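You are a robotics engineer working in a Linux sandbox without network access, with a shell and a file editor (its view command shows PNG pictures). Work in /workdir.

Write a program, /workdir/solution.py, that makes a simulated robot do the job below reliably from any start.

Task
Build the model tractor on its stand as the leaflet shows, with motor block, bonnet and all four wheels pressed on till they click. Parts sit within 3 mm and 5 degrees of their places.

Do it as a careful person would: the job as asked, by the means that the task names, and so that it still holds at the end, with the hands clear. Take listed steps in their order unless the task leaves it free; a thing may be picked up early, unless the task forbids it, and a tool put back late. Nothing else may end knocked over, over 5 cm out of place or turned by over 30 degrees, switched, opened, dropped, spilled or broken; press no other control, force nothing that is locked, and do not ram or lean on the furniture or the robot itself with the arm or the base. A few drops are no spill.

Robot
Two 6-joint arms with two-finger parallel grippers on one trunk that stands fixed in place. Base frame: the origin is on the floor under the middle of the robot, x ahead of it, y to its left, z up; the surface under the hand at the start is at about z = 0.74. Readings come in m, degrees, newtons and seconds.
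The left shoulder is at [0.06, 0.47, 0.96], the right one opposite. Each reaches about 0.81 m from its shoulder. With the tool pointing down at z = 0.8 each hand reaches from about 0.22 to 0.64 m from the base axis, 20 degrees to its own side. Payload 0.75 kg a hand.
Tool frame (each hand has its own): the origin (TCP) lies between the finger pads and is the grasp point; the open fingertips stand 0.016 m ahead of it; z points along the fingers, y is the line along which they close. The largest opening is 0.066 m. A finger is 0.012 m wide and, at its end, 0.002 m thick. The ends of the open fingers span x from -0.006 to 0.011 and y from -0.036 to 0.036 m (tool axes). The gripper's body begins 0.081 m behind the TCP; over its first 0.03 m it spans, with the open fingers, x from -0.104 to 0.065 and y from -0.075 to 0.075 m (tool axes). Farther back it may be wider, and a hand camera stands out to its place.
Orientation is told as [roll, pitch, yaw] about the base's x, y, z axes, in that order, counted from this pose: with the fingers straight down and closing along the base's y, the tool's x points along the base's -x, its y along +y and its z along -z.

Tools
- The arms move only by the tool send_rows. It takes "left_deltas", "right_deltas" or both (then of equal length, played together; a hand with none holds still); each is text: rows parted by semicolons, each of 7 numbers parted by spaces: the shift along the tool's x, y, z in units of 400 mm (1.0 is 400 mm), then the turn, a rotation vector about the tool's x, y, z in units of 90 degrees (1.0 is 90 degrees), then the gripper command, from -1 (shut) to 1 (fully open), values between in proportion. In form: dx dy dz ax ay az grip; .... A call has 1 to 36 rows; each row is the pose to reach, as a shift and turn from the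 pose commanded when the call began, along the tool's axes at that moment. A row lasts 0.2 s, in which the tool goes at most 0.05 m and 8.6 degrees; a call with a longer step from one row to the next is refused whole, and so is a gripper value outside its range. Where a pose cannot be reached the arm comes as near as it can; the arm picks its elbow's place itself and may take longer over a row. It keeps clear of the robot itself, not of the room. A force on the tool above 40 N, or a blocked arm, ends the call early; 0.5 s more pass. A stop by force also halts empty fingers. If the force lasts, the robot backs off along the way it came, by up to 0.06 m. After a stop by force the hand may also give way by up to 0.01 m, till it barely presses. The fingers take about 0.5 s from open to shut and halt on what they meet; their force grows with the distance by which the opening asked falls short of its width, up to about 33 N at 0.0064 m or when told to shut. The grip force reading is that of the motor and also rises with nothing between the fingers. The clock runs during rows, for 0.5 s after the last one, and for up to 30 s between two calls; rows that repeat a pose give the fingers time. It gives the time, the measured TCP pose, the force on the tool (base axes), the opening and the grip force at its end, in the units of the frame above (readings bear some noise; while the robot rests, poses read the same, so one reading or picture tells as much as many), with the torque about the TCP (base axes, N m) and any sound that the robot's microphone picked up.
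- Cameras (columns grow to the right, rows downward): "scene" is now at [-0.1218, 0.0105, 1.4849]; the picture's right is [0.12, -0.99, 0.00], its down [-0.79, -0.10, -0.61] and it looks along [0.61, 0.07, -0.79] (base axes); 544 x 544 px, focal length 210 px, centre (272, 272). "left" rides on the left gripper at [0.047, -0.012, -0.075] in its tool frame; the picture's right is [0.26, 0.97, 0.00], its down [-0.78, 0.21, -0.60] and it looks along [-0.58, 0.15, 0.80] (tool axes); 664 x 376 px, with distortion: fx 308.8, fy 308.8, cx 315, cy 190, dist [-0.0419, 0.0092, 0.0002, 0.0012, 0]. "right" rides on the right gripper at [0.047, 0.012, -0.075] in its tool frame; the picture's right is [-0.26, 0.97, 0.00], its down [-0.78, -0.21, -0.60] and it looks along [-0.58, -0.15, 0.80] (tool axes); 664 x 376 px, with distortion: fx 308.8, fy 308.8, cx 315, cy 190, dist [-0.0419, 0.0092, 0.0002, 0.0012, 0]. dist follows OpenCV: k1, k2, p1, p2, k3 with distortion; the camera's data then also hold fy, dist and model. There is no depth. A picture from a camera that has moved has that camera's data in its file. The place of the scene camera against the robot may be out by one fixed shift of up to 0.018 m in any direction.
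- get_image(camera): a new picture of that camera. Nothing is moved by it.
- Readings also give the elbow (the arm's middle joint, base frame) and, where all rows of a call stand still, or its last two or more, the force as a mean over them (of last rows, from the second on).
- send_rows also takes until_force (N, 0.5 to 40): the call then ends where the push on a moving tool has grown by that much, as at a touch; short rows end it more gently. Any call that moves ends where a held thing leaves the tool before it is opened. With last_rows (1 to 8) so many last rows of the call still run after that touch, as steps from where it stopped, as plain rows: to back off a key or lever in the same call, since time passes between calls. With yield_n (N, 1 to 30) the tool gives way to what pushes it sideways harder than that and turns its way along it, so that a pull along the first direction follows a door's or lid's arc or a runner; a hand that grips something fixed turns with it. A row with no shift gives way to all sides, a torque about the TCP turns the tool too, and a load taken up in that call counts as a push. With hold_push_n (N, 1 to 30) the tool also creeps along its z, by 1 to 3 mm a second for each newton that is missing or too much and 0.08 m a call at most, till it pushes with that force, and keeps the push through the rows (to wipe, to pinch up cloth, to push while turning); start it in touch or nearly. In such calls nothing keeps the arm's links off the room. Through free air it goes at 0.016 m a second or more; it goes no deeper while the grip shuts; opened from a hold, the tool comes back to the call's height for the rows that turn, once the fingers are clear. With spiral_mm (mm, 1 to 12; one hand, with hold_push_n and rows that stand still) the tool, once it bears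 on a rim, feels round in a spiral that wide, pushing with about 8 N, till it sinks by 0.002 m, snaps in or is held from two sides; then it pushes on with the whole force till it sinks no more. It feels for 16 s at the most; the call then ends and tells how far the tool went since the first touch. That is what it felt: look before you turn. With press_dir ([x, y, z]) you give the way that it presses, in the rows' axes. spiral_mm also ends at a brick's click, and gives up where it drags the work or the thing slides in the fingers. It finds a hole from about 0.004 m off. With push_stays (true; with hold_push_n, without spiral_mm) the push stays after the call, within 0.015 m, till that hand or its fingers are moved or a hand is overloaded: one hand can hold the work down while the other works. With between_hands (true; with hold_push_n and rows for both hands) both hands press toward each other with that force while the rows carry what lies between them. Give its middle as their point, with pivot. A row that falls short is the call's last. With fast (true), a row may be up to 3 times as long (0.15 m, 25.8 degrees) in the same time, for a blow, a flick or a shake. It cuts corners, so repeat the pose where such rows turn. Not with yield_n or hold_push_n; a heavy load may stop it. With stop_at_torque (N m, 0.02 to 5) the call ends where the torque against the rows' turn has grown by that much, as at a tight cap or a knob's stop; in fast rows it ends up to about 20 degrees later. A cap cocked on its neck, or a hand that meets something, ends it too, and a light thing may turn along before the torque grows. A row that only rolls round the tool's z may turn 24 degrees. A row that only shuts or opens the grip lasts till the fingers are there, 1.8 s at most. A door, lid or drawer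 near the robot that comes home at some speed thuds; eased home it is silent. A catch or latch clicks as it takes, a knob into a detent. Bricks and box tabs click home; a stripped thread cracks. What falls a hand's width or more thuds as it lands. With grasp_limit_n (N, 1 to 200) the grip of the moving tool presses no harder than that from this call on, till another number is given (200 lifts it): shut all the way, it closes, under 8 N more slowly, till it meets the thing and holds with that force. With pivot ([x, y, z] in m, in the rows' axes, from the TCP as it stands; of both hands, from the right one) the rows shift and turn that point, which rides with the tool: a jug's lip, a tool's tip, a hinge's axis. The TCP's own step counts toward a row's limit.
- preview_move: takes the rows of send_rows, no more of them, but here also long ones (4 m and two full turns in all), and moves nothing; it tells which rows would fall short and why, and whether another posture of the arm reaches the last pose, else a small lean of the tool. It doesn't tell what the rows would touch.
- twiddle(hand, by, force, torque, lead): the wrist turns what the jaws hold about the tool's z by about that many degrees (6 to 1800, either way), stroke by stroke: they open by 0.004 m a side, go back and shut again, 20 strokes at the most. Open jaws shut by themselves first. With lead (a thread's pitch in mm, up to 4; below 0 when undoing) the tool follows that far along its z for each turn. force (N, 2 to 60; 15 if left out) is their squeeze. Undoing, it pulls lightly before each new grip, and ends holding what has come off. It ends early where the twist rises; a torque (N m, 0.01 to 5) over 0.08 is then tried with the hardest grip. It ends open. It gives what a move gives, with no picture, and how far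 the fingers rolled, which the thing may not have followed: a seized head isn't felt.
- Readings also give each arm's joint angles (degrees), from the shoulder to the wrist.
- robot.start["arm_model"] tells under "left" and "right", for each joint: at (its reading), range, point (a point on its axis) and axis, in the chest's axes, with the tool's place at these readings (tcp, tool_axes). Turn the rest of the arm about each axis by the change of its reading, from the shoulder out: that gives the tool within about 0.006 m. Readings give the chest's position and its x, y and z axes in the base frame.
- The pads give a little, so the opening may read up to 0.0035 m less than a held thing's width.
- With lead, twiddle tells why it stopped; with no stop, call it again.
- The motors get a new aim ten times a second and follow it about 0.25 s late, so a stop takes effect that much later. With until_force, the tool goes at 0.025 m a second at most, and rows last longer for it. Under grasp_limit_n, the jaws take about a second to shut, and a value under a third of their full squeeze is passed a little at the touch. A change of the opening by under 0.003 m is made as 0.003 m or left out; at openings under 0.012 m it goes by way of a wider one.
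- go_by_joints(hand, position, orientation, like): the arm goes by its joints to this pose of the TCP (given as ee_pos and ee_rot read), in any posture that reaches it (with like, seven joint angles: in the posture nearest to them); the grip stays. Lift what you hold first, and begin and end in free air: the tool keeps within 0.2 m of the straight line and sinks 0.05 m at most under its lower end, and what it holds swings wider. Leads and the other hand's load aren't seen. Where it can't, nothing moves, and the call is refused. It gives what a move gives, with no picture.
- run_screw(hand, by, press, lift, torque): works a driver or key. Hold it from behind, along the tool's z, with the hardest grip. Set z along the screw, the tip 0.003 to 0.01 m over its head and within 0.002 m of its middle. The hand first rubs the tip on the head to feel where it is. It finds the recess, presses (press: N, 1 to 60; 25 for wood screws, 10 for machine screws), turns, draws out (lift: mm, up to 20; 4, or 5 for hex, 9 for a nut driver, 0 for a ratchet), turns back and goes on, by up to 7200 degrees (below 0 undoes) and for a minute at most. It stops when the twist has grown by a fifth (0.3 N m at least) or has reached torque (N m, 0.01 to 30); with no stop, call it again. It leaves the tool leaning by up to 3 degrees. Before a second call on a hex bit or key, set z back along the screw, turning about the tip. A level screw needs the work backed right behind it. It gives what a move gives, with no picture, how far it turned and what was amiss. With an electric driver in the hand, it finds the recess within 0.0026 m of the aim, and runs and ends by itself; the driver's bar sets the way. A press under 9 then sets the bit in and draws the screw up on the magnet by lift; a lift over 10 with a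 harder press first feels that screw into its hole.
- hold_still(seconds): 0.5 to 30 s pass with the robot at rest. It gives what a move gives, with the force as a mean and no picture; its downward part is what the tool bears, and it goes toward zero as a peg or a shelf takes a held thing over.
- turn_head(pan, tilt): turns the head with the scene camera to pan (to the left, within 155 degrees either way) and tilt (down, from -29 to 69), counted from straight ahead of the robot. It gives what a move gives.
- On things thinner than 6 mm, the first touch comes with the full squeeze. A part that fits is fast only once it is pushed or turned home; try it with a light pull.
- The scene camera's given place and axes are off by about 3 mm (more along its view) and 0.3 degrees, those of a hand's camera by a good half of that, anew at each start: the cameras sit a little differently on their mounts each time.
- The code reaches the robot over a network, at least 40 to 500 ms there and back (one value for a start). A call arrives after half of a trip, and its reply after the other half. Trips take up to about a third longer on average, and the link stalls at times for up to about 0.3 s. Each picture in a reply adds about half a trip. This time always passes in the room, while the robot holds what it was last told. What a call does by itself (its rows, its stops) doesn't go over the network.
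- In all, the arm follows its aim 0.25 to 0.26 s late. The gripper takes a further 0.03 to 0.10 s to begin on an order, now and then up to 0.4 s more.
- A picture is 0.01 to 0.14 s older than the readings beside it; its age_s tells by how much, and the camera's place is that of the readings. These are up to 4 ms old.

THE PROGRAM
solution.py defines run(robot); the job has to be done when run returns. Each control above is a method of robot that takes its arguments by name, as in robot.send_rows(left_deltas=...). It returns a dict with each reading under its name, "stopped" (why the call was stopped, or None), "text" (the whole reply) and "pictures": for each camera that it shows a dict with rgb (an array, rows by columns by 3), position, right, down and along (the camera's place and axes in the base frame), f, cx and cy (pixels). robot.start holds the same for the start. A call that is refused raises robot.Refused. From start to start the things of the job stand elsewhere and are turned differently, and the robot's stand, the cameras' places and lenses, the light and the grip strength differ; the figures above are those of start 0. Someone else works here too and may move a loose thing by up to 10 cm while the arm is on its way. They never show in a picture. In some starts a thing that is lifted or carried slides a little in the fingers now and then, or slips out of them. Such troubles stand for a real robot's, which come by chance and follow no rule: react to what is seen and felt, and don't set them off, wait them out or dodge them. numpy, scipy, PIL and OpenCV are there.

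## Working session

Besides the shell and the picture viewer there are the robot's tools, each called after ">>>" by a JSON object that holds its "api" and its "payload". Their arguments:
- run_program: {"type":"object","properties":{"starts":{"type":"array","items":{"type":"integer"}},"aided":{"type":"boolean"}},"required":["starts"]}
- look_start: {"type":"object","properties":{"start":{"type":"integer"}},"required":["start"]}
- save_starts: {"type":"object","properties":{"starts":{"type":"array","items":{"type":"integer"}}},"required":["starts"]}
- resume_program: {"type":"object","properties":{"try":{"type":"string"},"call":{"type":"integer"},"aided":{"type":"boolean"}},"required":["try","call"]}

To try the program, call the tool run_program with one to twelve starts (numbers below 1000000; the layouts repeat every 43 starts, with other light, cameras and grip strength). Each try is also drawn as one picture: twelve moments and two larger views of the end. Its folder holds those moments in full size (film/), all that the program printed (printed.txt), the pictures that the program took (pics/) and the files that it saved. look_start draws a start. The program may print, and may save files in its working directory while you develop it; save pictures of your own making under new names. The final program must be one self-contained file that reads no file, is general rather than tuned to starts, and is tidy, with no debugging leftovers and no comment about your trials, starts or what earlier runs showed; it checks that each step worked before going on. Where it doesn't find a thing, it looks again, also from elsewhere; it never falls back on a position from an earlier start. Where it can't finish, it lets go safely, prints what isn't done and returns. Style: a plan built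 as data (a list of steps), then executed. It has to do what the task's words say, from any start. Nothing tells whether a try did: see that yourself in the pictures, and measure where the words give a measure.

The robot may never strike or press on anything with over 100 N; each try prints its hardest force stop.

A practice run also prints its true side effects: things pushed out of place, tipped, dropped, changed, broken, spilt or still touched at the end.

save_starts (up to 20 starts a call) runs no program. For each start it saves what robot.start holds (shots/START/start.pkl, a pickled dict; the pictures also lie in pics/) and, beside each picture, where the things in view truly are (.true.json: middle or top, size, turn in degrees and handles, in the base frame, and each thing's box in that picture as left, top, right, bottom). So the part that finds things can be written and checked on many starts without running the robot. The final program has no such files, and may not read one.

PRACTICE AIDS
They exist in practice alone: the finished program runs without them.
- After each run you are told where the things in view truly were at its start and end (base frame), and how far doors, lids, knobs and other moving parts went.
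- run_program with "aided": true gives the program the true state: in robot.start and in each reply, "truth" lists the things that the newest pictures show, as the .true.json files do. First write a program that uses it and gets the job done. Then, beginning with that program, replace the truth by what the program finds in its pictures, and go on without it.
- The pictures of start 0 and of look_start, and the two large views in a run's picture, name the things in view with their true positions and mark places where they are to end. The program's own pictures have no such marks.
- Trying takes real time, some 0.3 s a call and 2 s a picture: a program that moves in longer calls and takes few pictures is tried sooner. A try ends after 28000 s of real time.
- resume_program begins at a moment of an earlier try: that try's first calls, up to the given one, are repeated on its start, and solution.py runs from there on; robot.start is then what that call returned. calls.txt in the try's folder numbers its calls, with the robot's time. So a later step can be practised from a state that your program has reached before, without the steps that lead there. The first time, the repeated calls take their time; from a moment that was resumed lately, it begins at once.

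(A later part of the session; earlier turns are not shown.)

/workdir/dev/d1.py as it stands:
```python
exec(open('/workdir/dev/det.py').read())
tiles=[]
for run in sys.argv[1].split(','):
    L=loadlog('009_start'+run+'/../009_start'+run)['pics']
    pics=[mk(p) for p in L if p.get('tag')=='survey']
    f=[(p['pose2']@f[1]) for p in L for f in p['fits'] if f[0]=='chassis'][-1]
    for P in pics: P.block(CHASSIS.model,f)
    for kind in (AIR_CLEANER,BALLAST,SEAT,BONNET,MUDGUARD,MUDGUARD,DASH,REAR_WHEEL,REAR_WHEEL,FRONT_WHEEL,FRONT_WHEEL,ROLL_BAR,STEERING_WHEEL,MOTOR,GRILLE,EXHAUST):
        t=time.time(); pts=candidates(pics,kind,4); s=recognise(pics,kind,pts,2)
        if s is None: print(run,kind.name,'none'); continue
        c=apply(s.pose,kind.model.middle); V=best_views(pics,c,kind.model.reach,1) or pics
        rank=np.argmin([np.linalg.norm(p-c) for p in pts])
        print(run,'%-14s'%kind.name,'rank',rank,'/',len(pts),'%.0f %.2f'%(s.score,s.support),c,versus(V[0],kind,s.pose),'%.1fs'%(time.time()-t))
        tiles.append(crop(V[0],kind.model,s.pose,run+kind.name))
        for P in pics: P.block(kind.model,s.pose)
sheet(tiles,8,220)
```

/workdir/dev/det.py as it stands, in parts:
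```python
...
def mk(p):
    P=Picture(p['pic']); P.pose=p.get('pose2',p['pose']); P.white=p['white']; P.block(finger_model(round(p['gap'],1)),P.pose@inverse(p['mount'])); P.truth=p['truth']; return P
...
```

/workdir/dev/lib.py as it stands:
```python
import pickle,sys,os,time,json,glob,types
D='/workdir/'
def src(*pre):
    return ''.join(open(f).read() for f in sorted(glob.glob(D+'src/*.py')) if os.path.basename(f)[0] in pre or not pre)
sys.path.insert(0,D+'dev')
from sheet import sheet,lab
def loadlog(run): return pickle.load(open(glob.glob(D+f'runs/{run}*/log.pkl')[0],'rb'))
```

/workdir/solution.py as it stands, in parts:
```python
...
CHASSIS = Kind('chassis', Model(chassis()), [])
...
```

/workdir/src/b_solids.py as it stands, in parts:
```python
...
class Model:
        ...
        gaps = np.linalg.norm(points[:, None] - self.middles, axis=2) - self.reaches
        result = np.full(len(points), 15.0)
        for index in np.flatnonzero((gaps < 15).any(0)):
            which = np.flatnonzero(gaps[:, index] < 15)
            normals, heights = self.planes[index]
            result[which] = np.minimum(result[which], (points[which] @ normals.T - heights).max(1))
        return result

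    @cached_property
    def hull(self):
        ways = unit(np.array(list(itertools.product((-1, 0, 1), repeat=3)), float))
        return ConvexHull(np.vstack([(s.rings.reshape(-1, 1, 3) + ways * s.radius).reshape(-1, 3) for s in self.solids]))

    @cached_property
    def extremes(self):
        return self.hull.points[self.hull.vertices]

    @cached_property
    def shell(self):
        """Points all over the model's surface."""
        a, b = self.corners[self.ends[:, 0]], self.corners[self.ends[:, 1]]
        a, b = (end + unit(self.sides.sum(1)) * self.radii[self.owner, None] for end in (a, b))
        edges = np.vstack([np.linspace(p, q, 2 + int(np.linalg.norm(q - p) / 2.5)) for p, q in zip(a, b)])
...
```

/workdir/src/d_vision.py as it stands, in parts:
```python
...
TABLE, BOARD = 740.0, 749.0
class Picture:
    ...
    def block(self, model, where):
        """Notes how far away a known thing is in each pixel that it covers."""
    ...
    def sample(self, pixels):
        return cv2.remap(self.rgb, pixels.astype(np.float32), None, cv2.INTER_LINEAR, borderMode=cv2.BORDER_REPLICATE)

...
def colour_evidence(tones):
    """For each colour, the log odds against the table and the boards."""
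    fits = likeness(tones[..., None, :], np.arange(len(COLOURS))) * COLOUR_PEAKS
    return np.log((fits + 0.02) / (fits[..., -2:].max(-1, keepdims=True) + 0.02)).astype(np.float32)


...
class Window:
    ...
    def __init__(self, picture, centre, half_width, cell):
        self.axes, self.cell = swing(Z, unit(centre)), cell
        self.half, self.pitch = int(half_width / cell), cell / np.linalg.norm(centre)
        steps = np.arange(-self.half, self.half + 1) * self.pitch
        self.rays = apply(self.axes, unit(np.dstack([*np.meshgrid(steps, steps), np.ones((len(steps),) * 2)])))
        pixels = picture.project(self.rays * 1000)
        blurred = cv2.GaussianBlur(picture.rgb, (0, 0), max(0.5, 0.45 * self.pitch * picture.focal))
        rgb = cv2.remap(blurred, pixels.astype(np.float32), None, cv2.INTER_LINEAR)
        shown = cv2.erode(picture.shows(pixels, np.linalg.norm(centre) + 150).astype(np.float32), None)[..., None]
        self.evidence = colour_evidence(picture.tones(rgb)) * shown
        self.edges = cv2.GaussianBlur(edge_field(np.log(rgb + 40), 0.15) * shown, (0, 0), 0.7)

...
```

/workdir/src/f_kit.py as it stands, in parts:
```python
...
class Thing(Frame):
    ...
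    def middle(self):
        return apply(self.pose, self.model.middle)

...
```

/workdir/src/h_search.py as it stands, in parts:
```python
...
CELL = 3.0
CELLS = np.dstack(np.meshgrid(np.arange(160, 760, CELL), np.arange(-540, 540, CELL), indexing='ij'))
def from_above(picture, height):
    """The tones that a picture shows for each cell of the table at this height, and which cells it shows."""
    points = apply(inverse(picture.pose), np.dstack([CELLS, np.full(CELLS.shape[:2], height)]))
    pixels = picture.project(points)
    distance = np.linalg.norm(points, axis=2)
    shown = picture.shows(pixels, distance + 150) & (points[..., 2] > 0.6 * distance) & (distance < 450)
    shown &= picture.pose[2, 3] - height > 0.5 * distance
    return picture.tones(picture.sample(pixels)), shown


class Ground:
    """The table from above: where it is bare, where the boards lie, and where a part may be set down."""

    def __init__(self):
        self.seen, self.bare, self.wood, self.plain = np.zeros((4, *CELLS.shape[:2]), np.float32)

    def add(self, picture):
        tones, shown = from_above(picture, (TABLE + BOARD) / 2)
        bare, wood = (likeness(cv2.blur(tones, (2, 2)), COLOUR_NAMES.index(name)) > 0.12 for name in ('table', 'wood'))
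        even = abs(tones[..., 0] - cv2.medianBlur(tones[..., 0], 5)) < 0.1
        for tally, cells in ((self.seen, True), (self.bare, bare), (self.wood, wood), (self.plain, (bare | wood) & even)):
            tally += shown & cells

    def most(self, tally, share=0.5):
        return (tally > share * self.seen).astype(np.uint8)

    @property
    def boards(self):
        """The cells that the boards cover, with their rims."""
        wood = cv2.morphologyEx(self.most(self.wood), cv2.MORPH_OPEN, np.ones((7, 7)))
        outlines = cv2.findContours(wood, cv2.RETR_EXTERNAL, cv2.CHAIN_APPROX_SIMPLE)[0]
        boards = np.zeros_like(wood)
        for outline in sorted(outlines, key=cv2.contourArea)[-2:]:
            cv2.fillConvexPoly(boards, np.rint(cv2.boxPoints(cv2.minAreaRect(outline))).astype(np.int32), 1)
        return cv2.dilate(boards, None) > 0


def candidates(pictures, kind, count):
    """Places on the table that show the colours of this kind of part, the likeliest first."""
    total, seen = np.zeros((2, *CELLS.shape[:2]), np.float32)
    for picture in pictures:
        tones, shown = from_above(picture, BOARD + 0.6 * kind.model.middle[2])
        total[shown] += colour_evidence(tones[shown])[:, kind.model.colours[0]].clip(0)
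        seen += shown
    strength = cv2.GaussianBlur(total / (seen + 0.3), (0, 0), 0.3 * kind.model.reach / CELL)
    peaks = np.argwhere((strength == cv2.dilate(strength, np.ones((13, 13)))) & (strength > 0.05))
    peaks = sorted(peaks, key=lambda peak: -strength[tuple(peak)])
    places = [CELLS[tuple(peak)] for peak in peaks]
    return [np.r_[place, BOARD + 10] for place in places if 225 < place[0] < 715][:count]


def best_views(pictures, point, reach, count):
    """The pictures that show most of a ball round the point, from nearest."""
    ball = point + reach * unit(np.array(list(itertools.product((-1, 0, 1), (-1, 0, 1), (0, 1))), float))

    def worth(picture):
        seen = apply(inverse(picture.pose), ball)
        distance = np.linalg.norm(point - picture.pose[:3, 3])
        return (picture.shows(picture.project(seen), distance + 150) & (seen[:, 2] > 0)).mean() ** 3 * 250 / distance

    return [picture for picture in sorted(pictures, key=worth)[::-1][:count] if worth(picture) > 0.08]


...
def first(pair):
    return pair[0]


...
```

View /workdir/v/m.png

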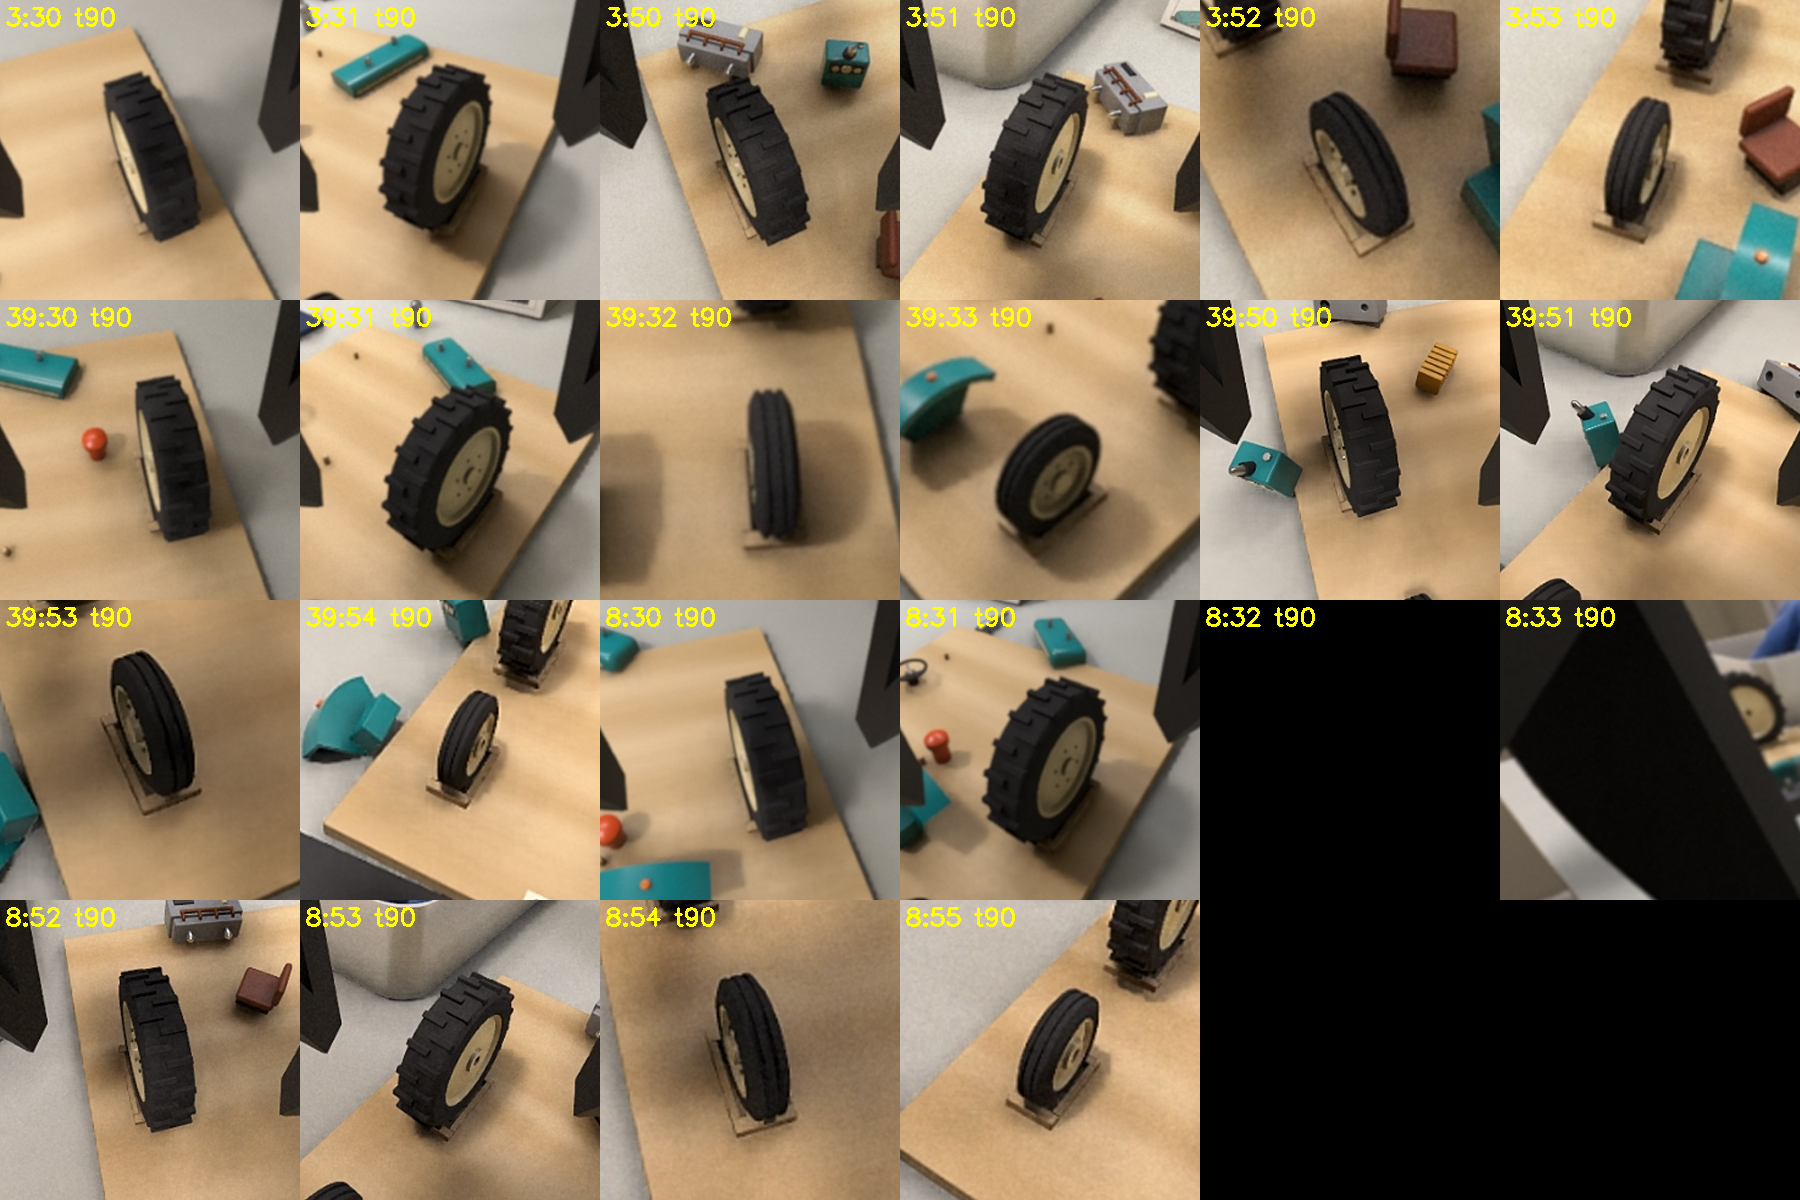

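```bash
cd /workdir && sed -i 's/self.axes, self.cell = swing(Z, unit(centre)), cell/self.axes, self.cell = swing(Z, unit(centre)), float(cell)/' src/d_vision.py && export OMP_NUM_THREADS=1 OPENBLAS_NUM_THREADS=1 && python3 dev/d1.py 5,8,35
```

```text
5 air cleaner    rank 0 / 4 1631 0.62 [ 501.9 -192.5  757. ] d [ 3.9  2.5 -3. ] tilt 1/0 dyaw -54 1.3s
5 ballast        rank 0 / 4 2166 0.35 [474.7 267.9 753.2] d [ 1.7  3.9 -4.8] tilt 2/0 dyaw -179 2.7s
5 seat           rank 2 / 4 1051 0.13 [ 449.4 -362.2  766.3] d [ -32.6 -504.2    0.3] tilt 172/0 dyaw -105 4.0s
5 bonnet         rank 0 / 4 6336 0.35 [ 599.7 -291.8  762.9] d [5.7 6.2 2.9] tilt 26/0 dyaw 1 6.0s
5 mudguard       rank 0 / 4 7330 0.63 [ 531.3 -140.8  754.5] d [ 2.3  1.2 -0.5] tilt 37/37 dyaw -0 4.4s
5 mudguard       rank 0 / 4 4674 0.51 [396.3 284.8 766.8] d [-0.7  0.8  0.8] tilt 0/0 dyaw 0 4.3s
5 dash           rank 0 / 4 1209 0.15 [ 679.9 -264.6  765.2] d [ 423.9 -532.6   10.2] tilt 67/90 dyaw -81 4.2s
5 rear wheel     rank 0 / 4 4456 0.31 [460.4 338.2 790.6] d [-0.6 -0.8 -0.4] tilt 96/90 dyaw 78 3.5s
5 rear wheel     rank 2 / 4 3908 0.57 [ 475.1 -358.9  781.7] d [12.1  2.1 -9.3] tilt 89/90 dyaw -94 2.6s
5 front wheel    rank 0 / 4 986 0.03 [200.5 122.4 766.9] d [-156.5 -211.6   -6.1] tilt 31/90 dyaw 68 2.6s
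5 front wheel    rank 1 / 4 944 0.04 [231.3 153.2 768.7] d [-125.7 -180.8   -4.3] tilt 127/90 dyaw -157 1.9s
5 roll bar       rank 0 / 4 1470 0.13 [ 681.5 -325.1  771.6] d [ 328.5 -143.1  -17.4] tilt 80/0 dyaw -119 2.3s
5 steering wheel rank 1 / 4 740 0.18 [231.8 400.4 760.5] d [-221.2  582.4    3.5] tilt 64/0 dyaw 112 1.8s
5 motor block    rank 0 / 4 1353 0.16 [562.9 412.8 770.8] d [-24.1 169.8   7.8] tilt 114/90 dyaw -33 4.3s
5 grille         rank 1 / 4 2493 0.31 [537.8 106.8 750.8] d [-0.2  3.8  2.8] tilt 92/90 dyaw 167 4.8s
5 exhaust        rank 2 / 4 561 0.15 [ 243.5 -408.2  758.1] d [-376.5 -189.2   -5.9] tilt 89/0 dyaw -42 1.8s
8 air cleaner    rank 1 / 4 304 0.14 [568.5 291.1 760.2] d [ 64.5 514.1   0.2] tilt 56/0 dyaw 92 1.5s
8 ballast        rank 0 / 4 3005 0.50 [418.8 147.  754.8] d [ 1.8 -2.  -0.2] tilt 16/21 dyaw -180 3.1s
8 seat           rank 0 / 4 793 0.06 [ 263.7 -194.5  758.7] d [-306.3 -480.5   -7.3] tilt 138/0 dyaw 139 3.8s
8 bonnet         rank 0 / 4 2447 0.22 [ 643.9 -223.1  757.9] d [-23.1 -12.1   0.9] tilt 171/9 dyaw 1 5.3s
8 mudguard       rank 0 / 4 4692 0.38 [ 461.2 -248.   764.2] d [ 0.2 -5.  -1.8] tilt 13/0 dyaw -2 3.8s
8 mudguard       rank 0 / 4 4170 0.57 [496.4 178.7 764.6] d [ 1.4 -2.3 -1.4] tilt 0/0 dyaw -0 3.8s
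8 dash           rank 0 / 4 2408 0.41 [370.3 433.  768.6] d [ 3.3 -3.   6.6] tilt 3/0 dyaw -1 3.3s
8 rear wheel     rank 2 / 4 2429 0.06 [255.3 185.3 780.2] d [-275.7 -190.7  -10.8] tilt 142/90 dyaw -113 1.7s
8 rear wheel     rank 2 / 4 7008 0.38 [ 510.  -316.5  792.2] d [-3.  -5.5  1.2] tilt 90/90 dyaw -94 1.9s
8 front wheel    rank 1 / 4 1066 0.04 [ 215.9 -245.1  765.2] d [-210.1 -620.1   -7.8] tilt 137/90 dyaw -96 1.7s
8 front wheel    rank 3 / 4 1346 0.27 [ 244.9 -442.1  771.6] d [-181.1 -817.1   -1.4] tilt 109/90 dyaw 90 1.7s
8 roll bar       rank 1 / 4 1277 0.20 [515.4 374.2 790.3] d [112.4 506.2   1.3] tilt 5/0 dyaw -115 1.9s
8 steering wheel rank 2 / 4 488 0.12 [268.4 471.6 764.8] d [-282.6  605.6    7.8] tilt 46/0 dyaw -101 1.3s
8 motor block    rank 0 / 4 1254 0.04 [ 230.1 -142.1  762. ] d [-412.9 -441.1   -1. ] tilt 124/90 dyaw -172 4.1s
8 grille         rank 0 / 4 774 0.08 [ 267.7 -522.8  761. ] d [-333.3 -665.8    0. ] tilt 72/27 dyaw 121 3.6s
8 exhaust        rank 1 / 4 493 0.12 [ 262.1 -124.6  754.6] d [-411.9   -5.6    8.6] tilt 103/90 dyaw -179 1.2s
35 air cleaner    rank 0 / 4 1623 0.70 [ 529.9 -177.2  759. ] d [ 1.9 -3.2 -1. ] tilt 3/0 dyaw -38 1.2s
35 ballast        rank 0 / 4 2375 0.42 [538.7 150.9 757.4] d [ 4.7 -1.1 -0.6] tilt 88/0 dyaw 9 2.5s
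35 seat           rank 3 / 4 785 0.15 [459.9 371.7 761.4] d [ 77.9 -86.3  12.4] tilt 158/144 dyaw 114 3.6s
35 bonnet         rank 0 / 4 4581 0.25 [ 590.9 -227.5  755.4] d [-0.1 -3.5 -4.6] tilt 159/0 dyaw 6 4.8s
35 mudguard       rank 0 / 4 5754 0.58 [395.6 302.1 766.4] d [ 4.6 -2.9  0.4] tilt 5/0 dyaw -1 3.5s
35 mudguard       rank 1 / 4 3400 0.43 [ 319.7 -225.   761.9] d [ 1.7 -0.  -4.1] tilt 5/0 dyaw -1 3.3s
35 dash           rank 1 / 4 2978 0.37 [282.5 344.  751.8] d [ 2.5 -0.   1.8] tilt 82/86 dyaw -9 3.4s
35 rear wheel     rank 2 / 4 4467 0.59 [477.7 370.6 791. ] d [ 2.7 -1.4  0. ] tilt 90/90 dyaw -92 1.8s
35 rear wheel     rank 1 / 4 3560 0.20 [ 455.6 -314.4  785.6] d [-7.4 -3.4 -5.4] tilt 94/90 dyaw 87 1.7s
35 front wheel    rank 0 / 4 1109 0.05 [200.9 126.5 751.7] d [-169.1 -240.5  -21.3] tilt 5/90 dyaw 104 1.6s
35 front wheel    rank 0 / 4 1032 0.14 [225.  404.7 770.2] d [-145.    37.7   -2.8] tilt 87/90 dyaw -173 1.5s
35 roll bar       rank 1 / 4 1685 0.22 [ 673.2 -154.5  773.1] d [320.2 -22.5 -15.9] tilt 86/0 dyaw 170 1.9s
35 steering wheel rank 2 / 4 1035 0.17 [381.5 446.6 755.6] d [-71.5 578.6  -1.4] tilt 4/0 dyaw -162 1.5s
35 motor block    rank 2 / 4 1586 0.12 [ 234.2 -150.6  770.2] d [-407.8 -456.6   16.2] tilt 13/90 dyaw -157 3.6s
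35 grille         rank 1 / 4 927 0.17 [324.9 220.2 765.1] d [-174.1  -93.8    1.1] tilt 111/0 dyaw 55 3.9s
35 exhaust        rank 0 / 4 687 0.25 [ 679.  -226.1  744.4] d [ 120.  -116.1  -28.6] tilt 92/0 dyaw -35 1.9s
```

```bash
cd /workdir && cat > dev/d2.py <<'EOF'
exec(open('/workdir/dev/det.py').read())
tiles=[]
for run in sys.argv[1].split(','):
    L=loadlog('009_start'+run+'/../009_start'+run)['pics']
    pics=[mk(p) for i,p in enumerate(L) if p.get('tag')=='survey' or i<12]
    f=[(p['pose2']@f[1]) for p in L for f in p['fits'] if f[0]=='chassis'][-1]
    G=Ground(); tot=0
    for P in pics:
        P.block(CHASSIS.model,f); G.add(P); t,s=from_above(P,745); tot=tot+t*s[...,None]
    t=tot/(G.seen[...,None]+1e-3); g=t[...,0]-t[...,1]/3+t[...,2]/3
    im=(np.exp(np.dstack([g-t[...,2],g,g+t[...,1]]))*200*(G.seen>0)[...,None]).clip(0,255).astype(np.uint8)
    m=np.dstack([G.most(G.bare)*200,G.most(G.plain,.6)*120,G.most(G.wood)*150+G.boards*100]).astype(np.uint8)
    tiles+=[cv2.resize(a[::-1,::-1],None,fx=2.5,fy=2.5,interpolation=cv2.INTER_NEAREST) for a in(im,m)]
cv2.imwrite('v/m.png',np.vstack([np.hstack(tiles[i:i+2]) for i in range(0,len(tiles),2)]))
EOF
python3 dev/d2.py 5,8,35
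```

```text
/workdir/dev/d2.py:11: RuntimeWarning: overflow encountered in exp
  im=(np.exp(np.dstack([g-t[...,2],g,g+t[...,1]]))*200*(G.seen>0)[...,None]).clip(0,255).astype(np.uint8)
/workdir/dev/d2.py:11: RuntimeWarning: invalid value encountered in multiply
  im=(np.exp(np.dstack([g-t[...,2],g,g+t[...,1]]))*200*(G.seen>0)[...,None]).clip(0,255).astype(np.uint8)
/workdir/dev/d2.py:11: RuntimeWarning: invalid value encountered in cast
  im=(np.exp(np.dstack([g-t[...,2],g,g+t[...,1]]))*200*(G.seen>0)[...,None]).clip(0,255).astype(np.uint8)
```

View /workdir/v/m.png

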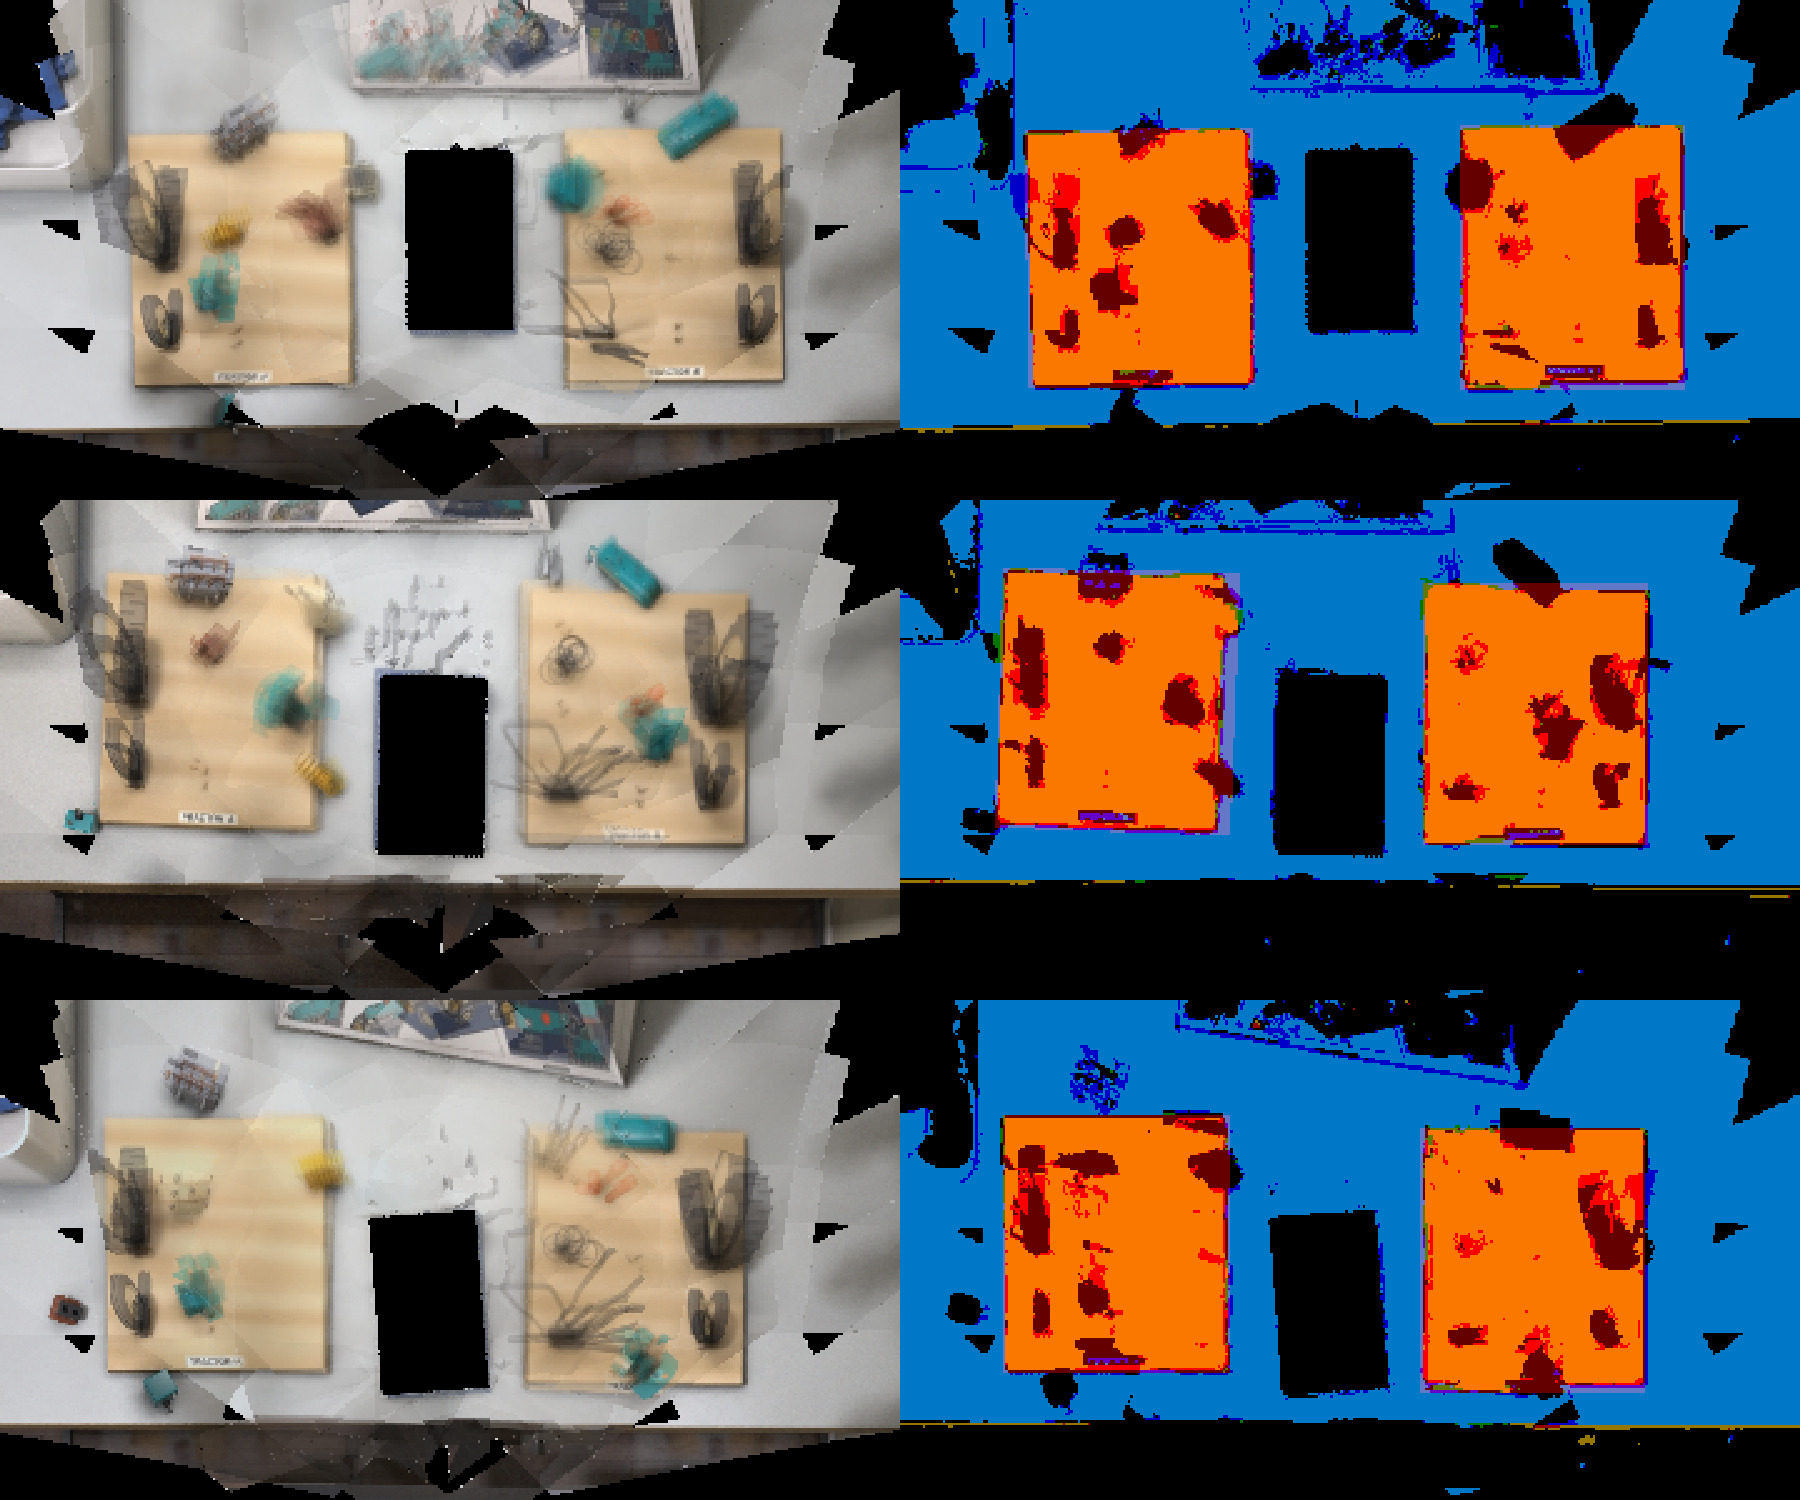

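```bash
cd /workdir && python3 - <<'EOF'
p='/workdir/src/h_search.py'; s=open(p).read()
s=s.replace('''    @property
    def boards(self):''','''    @property
    def front(self):
        """The x of the table's near edge."""
        share = (self.bare + self.wood).sum(1) / (self.seen.sum(1) + 30)
        return CELLS[np.argmax(np.convolve(share > 0.5, np.ones(5))[4:] == 5), 0, 0] + CELL

    @property
    def boards(self):''')
a=s.index("def candidates("); b=s.index("def best_views")
s=s[:a]+'''def candidates(pictures, kind, front, count):
    """Places on the table that show the colours of this kind of part, the likeliest first."""
    total, seen = np.zeros((2, *CELLS.shape[:2]), np.float32)
    for picture in pictures:
        tones, shown = from_above(picture, BOARD + 0.6 * kind.model.middle[2])
        shown &= CELLS[..., 0] > front + 6
        total[shown] += colour_evidence(tones[shown])[:, kind.model.main_colours].max(1).clip(0)
        seen += shown
    strength = cv2.GaussianBlur(total / (seen + 0.3), (0, 0), 0.3 * kind.model.reach / CELL)
    strength *= np.interp(CELLS[..., 0], front + np.array([370, 440]), (1, 0))
    peaks = np.argwhere((strength == cv2.dilate(strength, np.ones((13, 13)))) & (strength > 0.05))
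    return [np.r_[CELLS[tuple(peak)], BOARD + 10] for peak in sorted(peaks, key=lambda peak: -strength[tuple(peak)])[:count]]


'''+s[b:]
s=s.replace("picture.tones(picture.sample(pixels)), shown","picture.tones(picture.sample(pixels * shown[..., None])), shown")
open(p,'w').write(s)
p='/workdir/src/b_solids.py'; s=open(p).read()
s=s.replace('''    @cached_property
    def hull(self):''','''    @cached_property
    def main_colours(self):
        bulk = np.bincount(self.colours, [ConvexHull(s.rings.reshape(-1, 3)).volume for s in self.solids])
        return np.flatnonzero(bulk > 0.3 * bulk.max())

    @cached_property
    def hull(self):''')
open(p,'w').write(s)
p='/workdir/dev/d1.py'; s=open(p).read()
s=s.replace("    for P in pics: P.block(CHASSIS.model,f)\n","    G=Ground()\n    for P in pics: P.block(CHASSIS.model,f); G.add(P)\n    print('front',G.front)\n").replace("candidates(pics,kind,4)","candidates(pics,kind,G.front,4)")
open(p,'w').write(s)
EOF
export OMP_NUM_THREADS=1 OPENBLAS_NUM_THREADS=1 && python3 dev/d1.py 5,8,35
```

```text
front 253.0
5 air cleaner    rank 0 / 4 1631 0.62 [ 501.9 -192.5  757. ] d [ 3.9  2.5 -3. ] tilt 1/0 dyaw -54 1.5s
5 ballast        rank 0 / 4 2166 0.35 [474.7 267.9 753.2] d [ 1.7  3.9 -4.8] tilt 2/0 dyaw -179 2.3s
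5 seat           rank 0 / 4 1051 0.13 [ 449.4 -362.2  766.3] d [ -32.6 -504.2    0.3] tilt 172/0 dyaw -105 3.3s
5 bonnet         rank 0 / 4 6336 0.35 [ 599.7 -291.8  762.9] d [5.7 6.2 2.9] tilt 26/0 dyaw 1 6.0s
5 mudguard       rank 0 / 4 7330 0.63 [ 531.3 -140.8  754.5] d [ 2.3  1.2 -0.5] tilt 37/37 dyaw -0 4.6s
5 mudguard       rank 0 / 4 4674 0.51 [396.3 284.8 766.8] d [-0.7  0.8  0.8] tilt 0/0 dyaw 0 4.2s
5 dash           rank 1 / 4 1201 0.16 [ 680.5 -264.6  764.8] d [ 424.5 -532.6    9.8] tilt 67/90 dyaw -82 4.0s
5 rear wheel     rank 0 / 4 4456 0.31 [460.4 338.2 790.6] d [-0.6 -0.8 -0.4] tilt 96/90 dyaw 78 2.9s
5 rear wheel     rank 0 / 4 3908 0.57 [ 475.1 -358.9  781.7] d [12.1  2.1 -9.3] tilt 89/90 dyaw -94 2.2s
5 front wheel    rank 0 / 4 2602 0.38 [ 362.4 -356.8  774. ] d [4.4 0.2 1. ] tilt 90/90 dyaw -93 2.3s
5 front wheel    rank 0 / 4 2515 0.39 [354.4 333.6 773.6] d [-2.6 -0.4  0.6] tilt 85/90 dyaw -94 2.1s
5 roll bar       rank 0 / 4 1228 0.14 [ 681.9 -205.5  751.5] d [328.9 -23.5 -37.5] tilt 89/0 dyaw -11 2.0s
5 steering wheel rank 0 / 4 493 0.13 [581.6 534.3 752.5] d [128.6 716.3  -4.5] tilt 11/0 dyaw -170 1.5s
5 motor block    rank 0 / 4 1353 0.16 [562.9 412.8 770.8] d [-24.1 169.8   7.8] tilt 114/90 dyaw -33 4.2s
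5 grille         rank 1 / 4 2493 0.31 [537.8 106.8 750.8] d [-0.2  3.8  2.8] tilt 92/90 dyaw 167 3.2s
5 exhaust        rank 3 / 4 540 0.20 [ 440.7 -400.9  756.3] d [-179.3 -181.9   -7.7] tilt 118/0 dyaw -136 1.5s
front 304.0
8 air cleaner    rank 1 / 4 304 0.14 [568.5 291.1 760.2] d [ 64.5 514.1   0.2] tilt 56/0 dyaw 92 1.0s
8 ballast        rank 0 / 4 3005 0.50 [418.8 147.  754.8] d [ 1.8 -2.  -0.2] tilt 16/21 dyaw -180 2.1s
8 seat           rank 0 / 4 747 0.10 [ 493.1 -316.7  761.3] d [ -76.9 -602.7   -4.7] tilt 159/0 dyaw 33 2.8s
8 bonnet         rank 0 / 4 2447 0.22 [ 643.9 -223.1  757.9] d [-23.1 -12.1   0.9] tilt 171/9 dyaw 1 4.0s
8 mudguard       rank 0 / 4 4692 0.38 [ 461.2 -248.   764.2] d [ 0.2 -5.  -1.8] tilt 13/0 dyaw -2 2.9s
8 mudguard       rank 0 / 4 4170 0.57 [496.4 178.7 764.6] d [ 1.4 -2.3 -1.4] tilt 0/0 dyaw -0 2.8s
8 dash           rank 0 / 4 2408 0.41 [370.3 433.  768.6] d [ 3.3 -3.   6.6] tilt 3/0 dyaw -1 2.7s
8 rear wheel     rank 0 / 4 6586 0.50 [533.2 374.  790.3] d [ 2.2 -2.  -0.7] tilt 90/90 dyaw -92 1.5s
8 rear wheel     rank 0 / 4 3994 0.42 [ 508.9 -316.4  790.1] d [-4.1 -5.4 -0.9] tilt 89/90 dyaw -94 1.5s
8 front wheel    rank 0 / 4 2875 0.53 [428.3 374.  772.4] d [ 2.3 -1.  -0.6] tilt 88/90 dyaw -91 1.5s
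8 front wheel    rank 0 / 4 2829 0.35 [ 405.6 -310.8  773.1] d [ -20.4 -685.8    0.1] tilt 89/90 dyaw 90 1.5s
8 roll bar       rank 2 / 4 1638 0.18 [741.8 -30.  759.2] d [338.8 102.  -29.8] tilt 108/0 dyaw -39 1.6s
8 steering wheel rank 1 / 4 414 0.14 [ 407.1 -124.7  750.5] d [-143.9    9.3   -6.5] tilt 52/0 dyaw 46 1.2s
8 motor block    rank 2 / 4 937 0.07 [594.3 510.3 766. ] d [-48.7 211.3   3. ] tilt 7/90 dyaw -169 3.1s
8 grille         rank 3 / 4 699 0.17 [ 553.3 -138.4  753.3] d [ -47.7 -281.4   -7.7] tilt 81/27 dyaw -146 2.4s
8 exhaust        rank 1 / 4 746 0.31 [652.7 300.6 754.7] d [-21.3 419.6   8.7] tilt 79/90 dyaw 173 1.3s
front 253.0
35 air cleaner    rank 0 / 4 1623 0.70 [ 529.9 -177.2  759. ] d [ 1.9 -3.2 -1. ] tilt 3/0 dyaw -38 0.9s
35 ballast        rank 0 / 4 2375 0.42 [538.7 150.9 757.4] d [ 4.7 -1.1 -0.6] tilt 88/0 dyaw 9 1.9s
35 seat           rank 1 / 4 785 0.15 [459.9 371.7 761.4] d [ 77.9 -86.3  12.4] tilt 158/144 dyaw 114 2.7s
35 bonnet         rank 0 / 4 4581 0.25 [ 590.9 -227.5  755.4] d [-0.1 -3.5 -4.6] tilt 159/0 dyaw 6 4.0s
35 mudguard       rank 0 / 4 5754 0.58 [395.6 302.1 766.4] d [ 4.6 -2.9  0.4] tilt 5/0 dyaw -1 3.0s
35 mudguard       rank 0 / 4 3400 0.43 [ 319.7 -225.   761.9] d [ 1.7 -0.  -4.1] tilt 5/0 dyaw -1 2.7s
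35 dash           rank 0 / 4 2978 0.37 [282.5 344.  751.8] d [ 2.5 -0.   1.8] tilt 82/86 dyaw -9 2.8s
35 rear wheel     rank 1 / 4 4467 0.59 [477.7 370.6 791. ] d [ 2.7 -1.4  0. ] tilt 90/90 dyaw -92 1.6s
35 rear wheel     rank 0 / 4 3560 0.20 [ 455.6 -314.4  785.6] d [-7.4 -3.4 -5.4] tilt 94/90 dyaw 87 1.5s
35 front wheel    rank 2 / 4 2588 0.29 [ 359.3 -309.7  770.8] d [ -10.7 -676.7   -2.2] tilt 90/90 dyaw 87 1.5s
35 front wheel    rank 1 / 4 2136 0.40 [373.  368.9 771.8] d [ 3.   1.9 -1.2] tilt 81/90 dyaw 90 1.5s
35 roll bar       rank 1 / 4 1002 0.13 [ 685.2 -241.4  760.5] d [ 332.2 -109.4  -28.5] tilt 91/0 dyaw 71 1.5s
35 steering wheel rank 0 / 4 1035 0.17 [381.5 446.6 755.6] d [-71.5 578.6  -1.4] tilt 4/0 dyaw -162 1.2s
35 motor block    rank 0 / 4 1424 0.08 [573.9 472.8 766.1] d [-68.1 166.8  12.1] tilt 89/90 dyaw -86 2.8s
35 grille         rank 1 / 4 927 0.17 [324.9 220.2 765.1] d [-174.1  -93.8    1.1] tilt 111/0 dyaw 55 2.8s
35 exhaust        rank 2 / 4 679 0.23 [ 434.5 -357.9  755.3] d [-124.5 -247.9  -17.7] tilt 113/0 dyaw 168 1.3s
```

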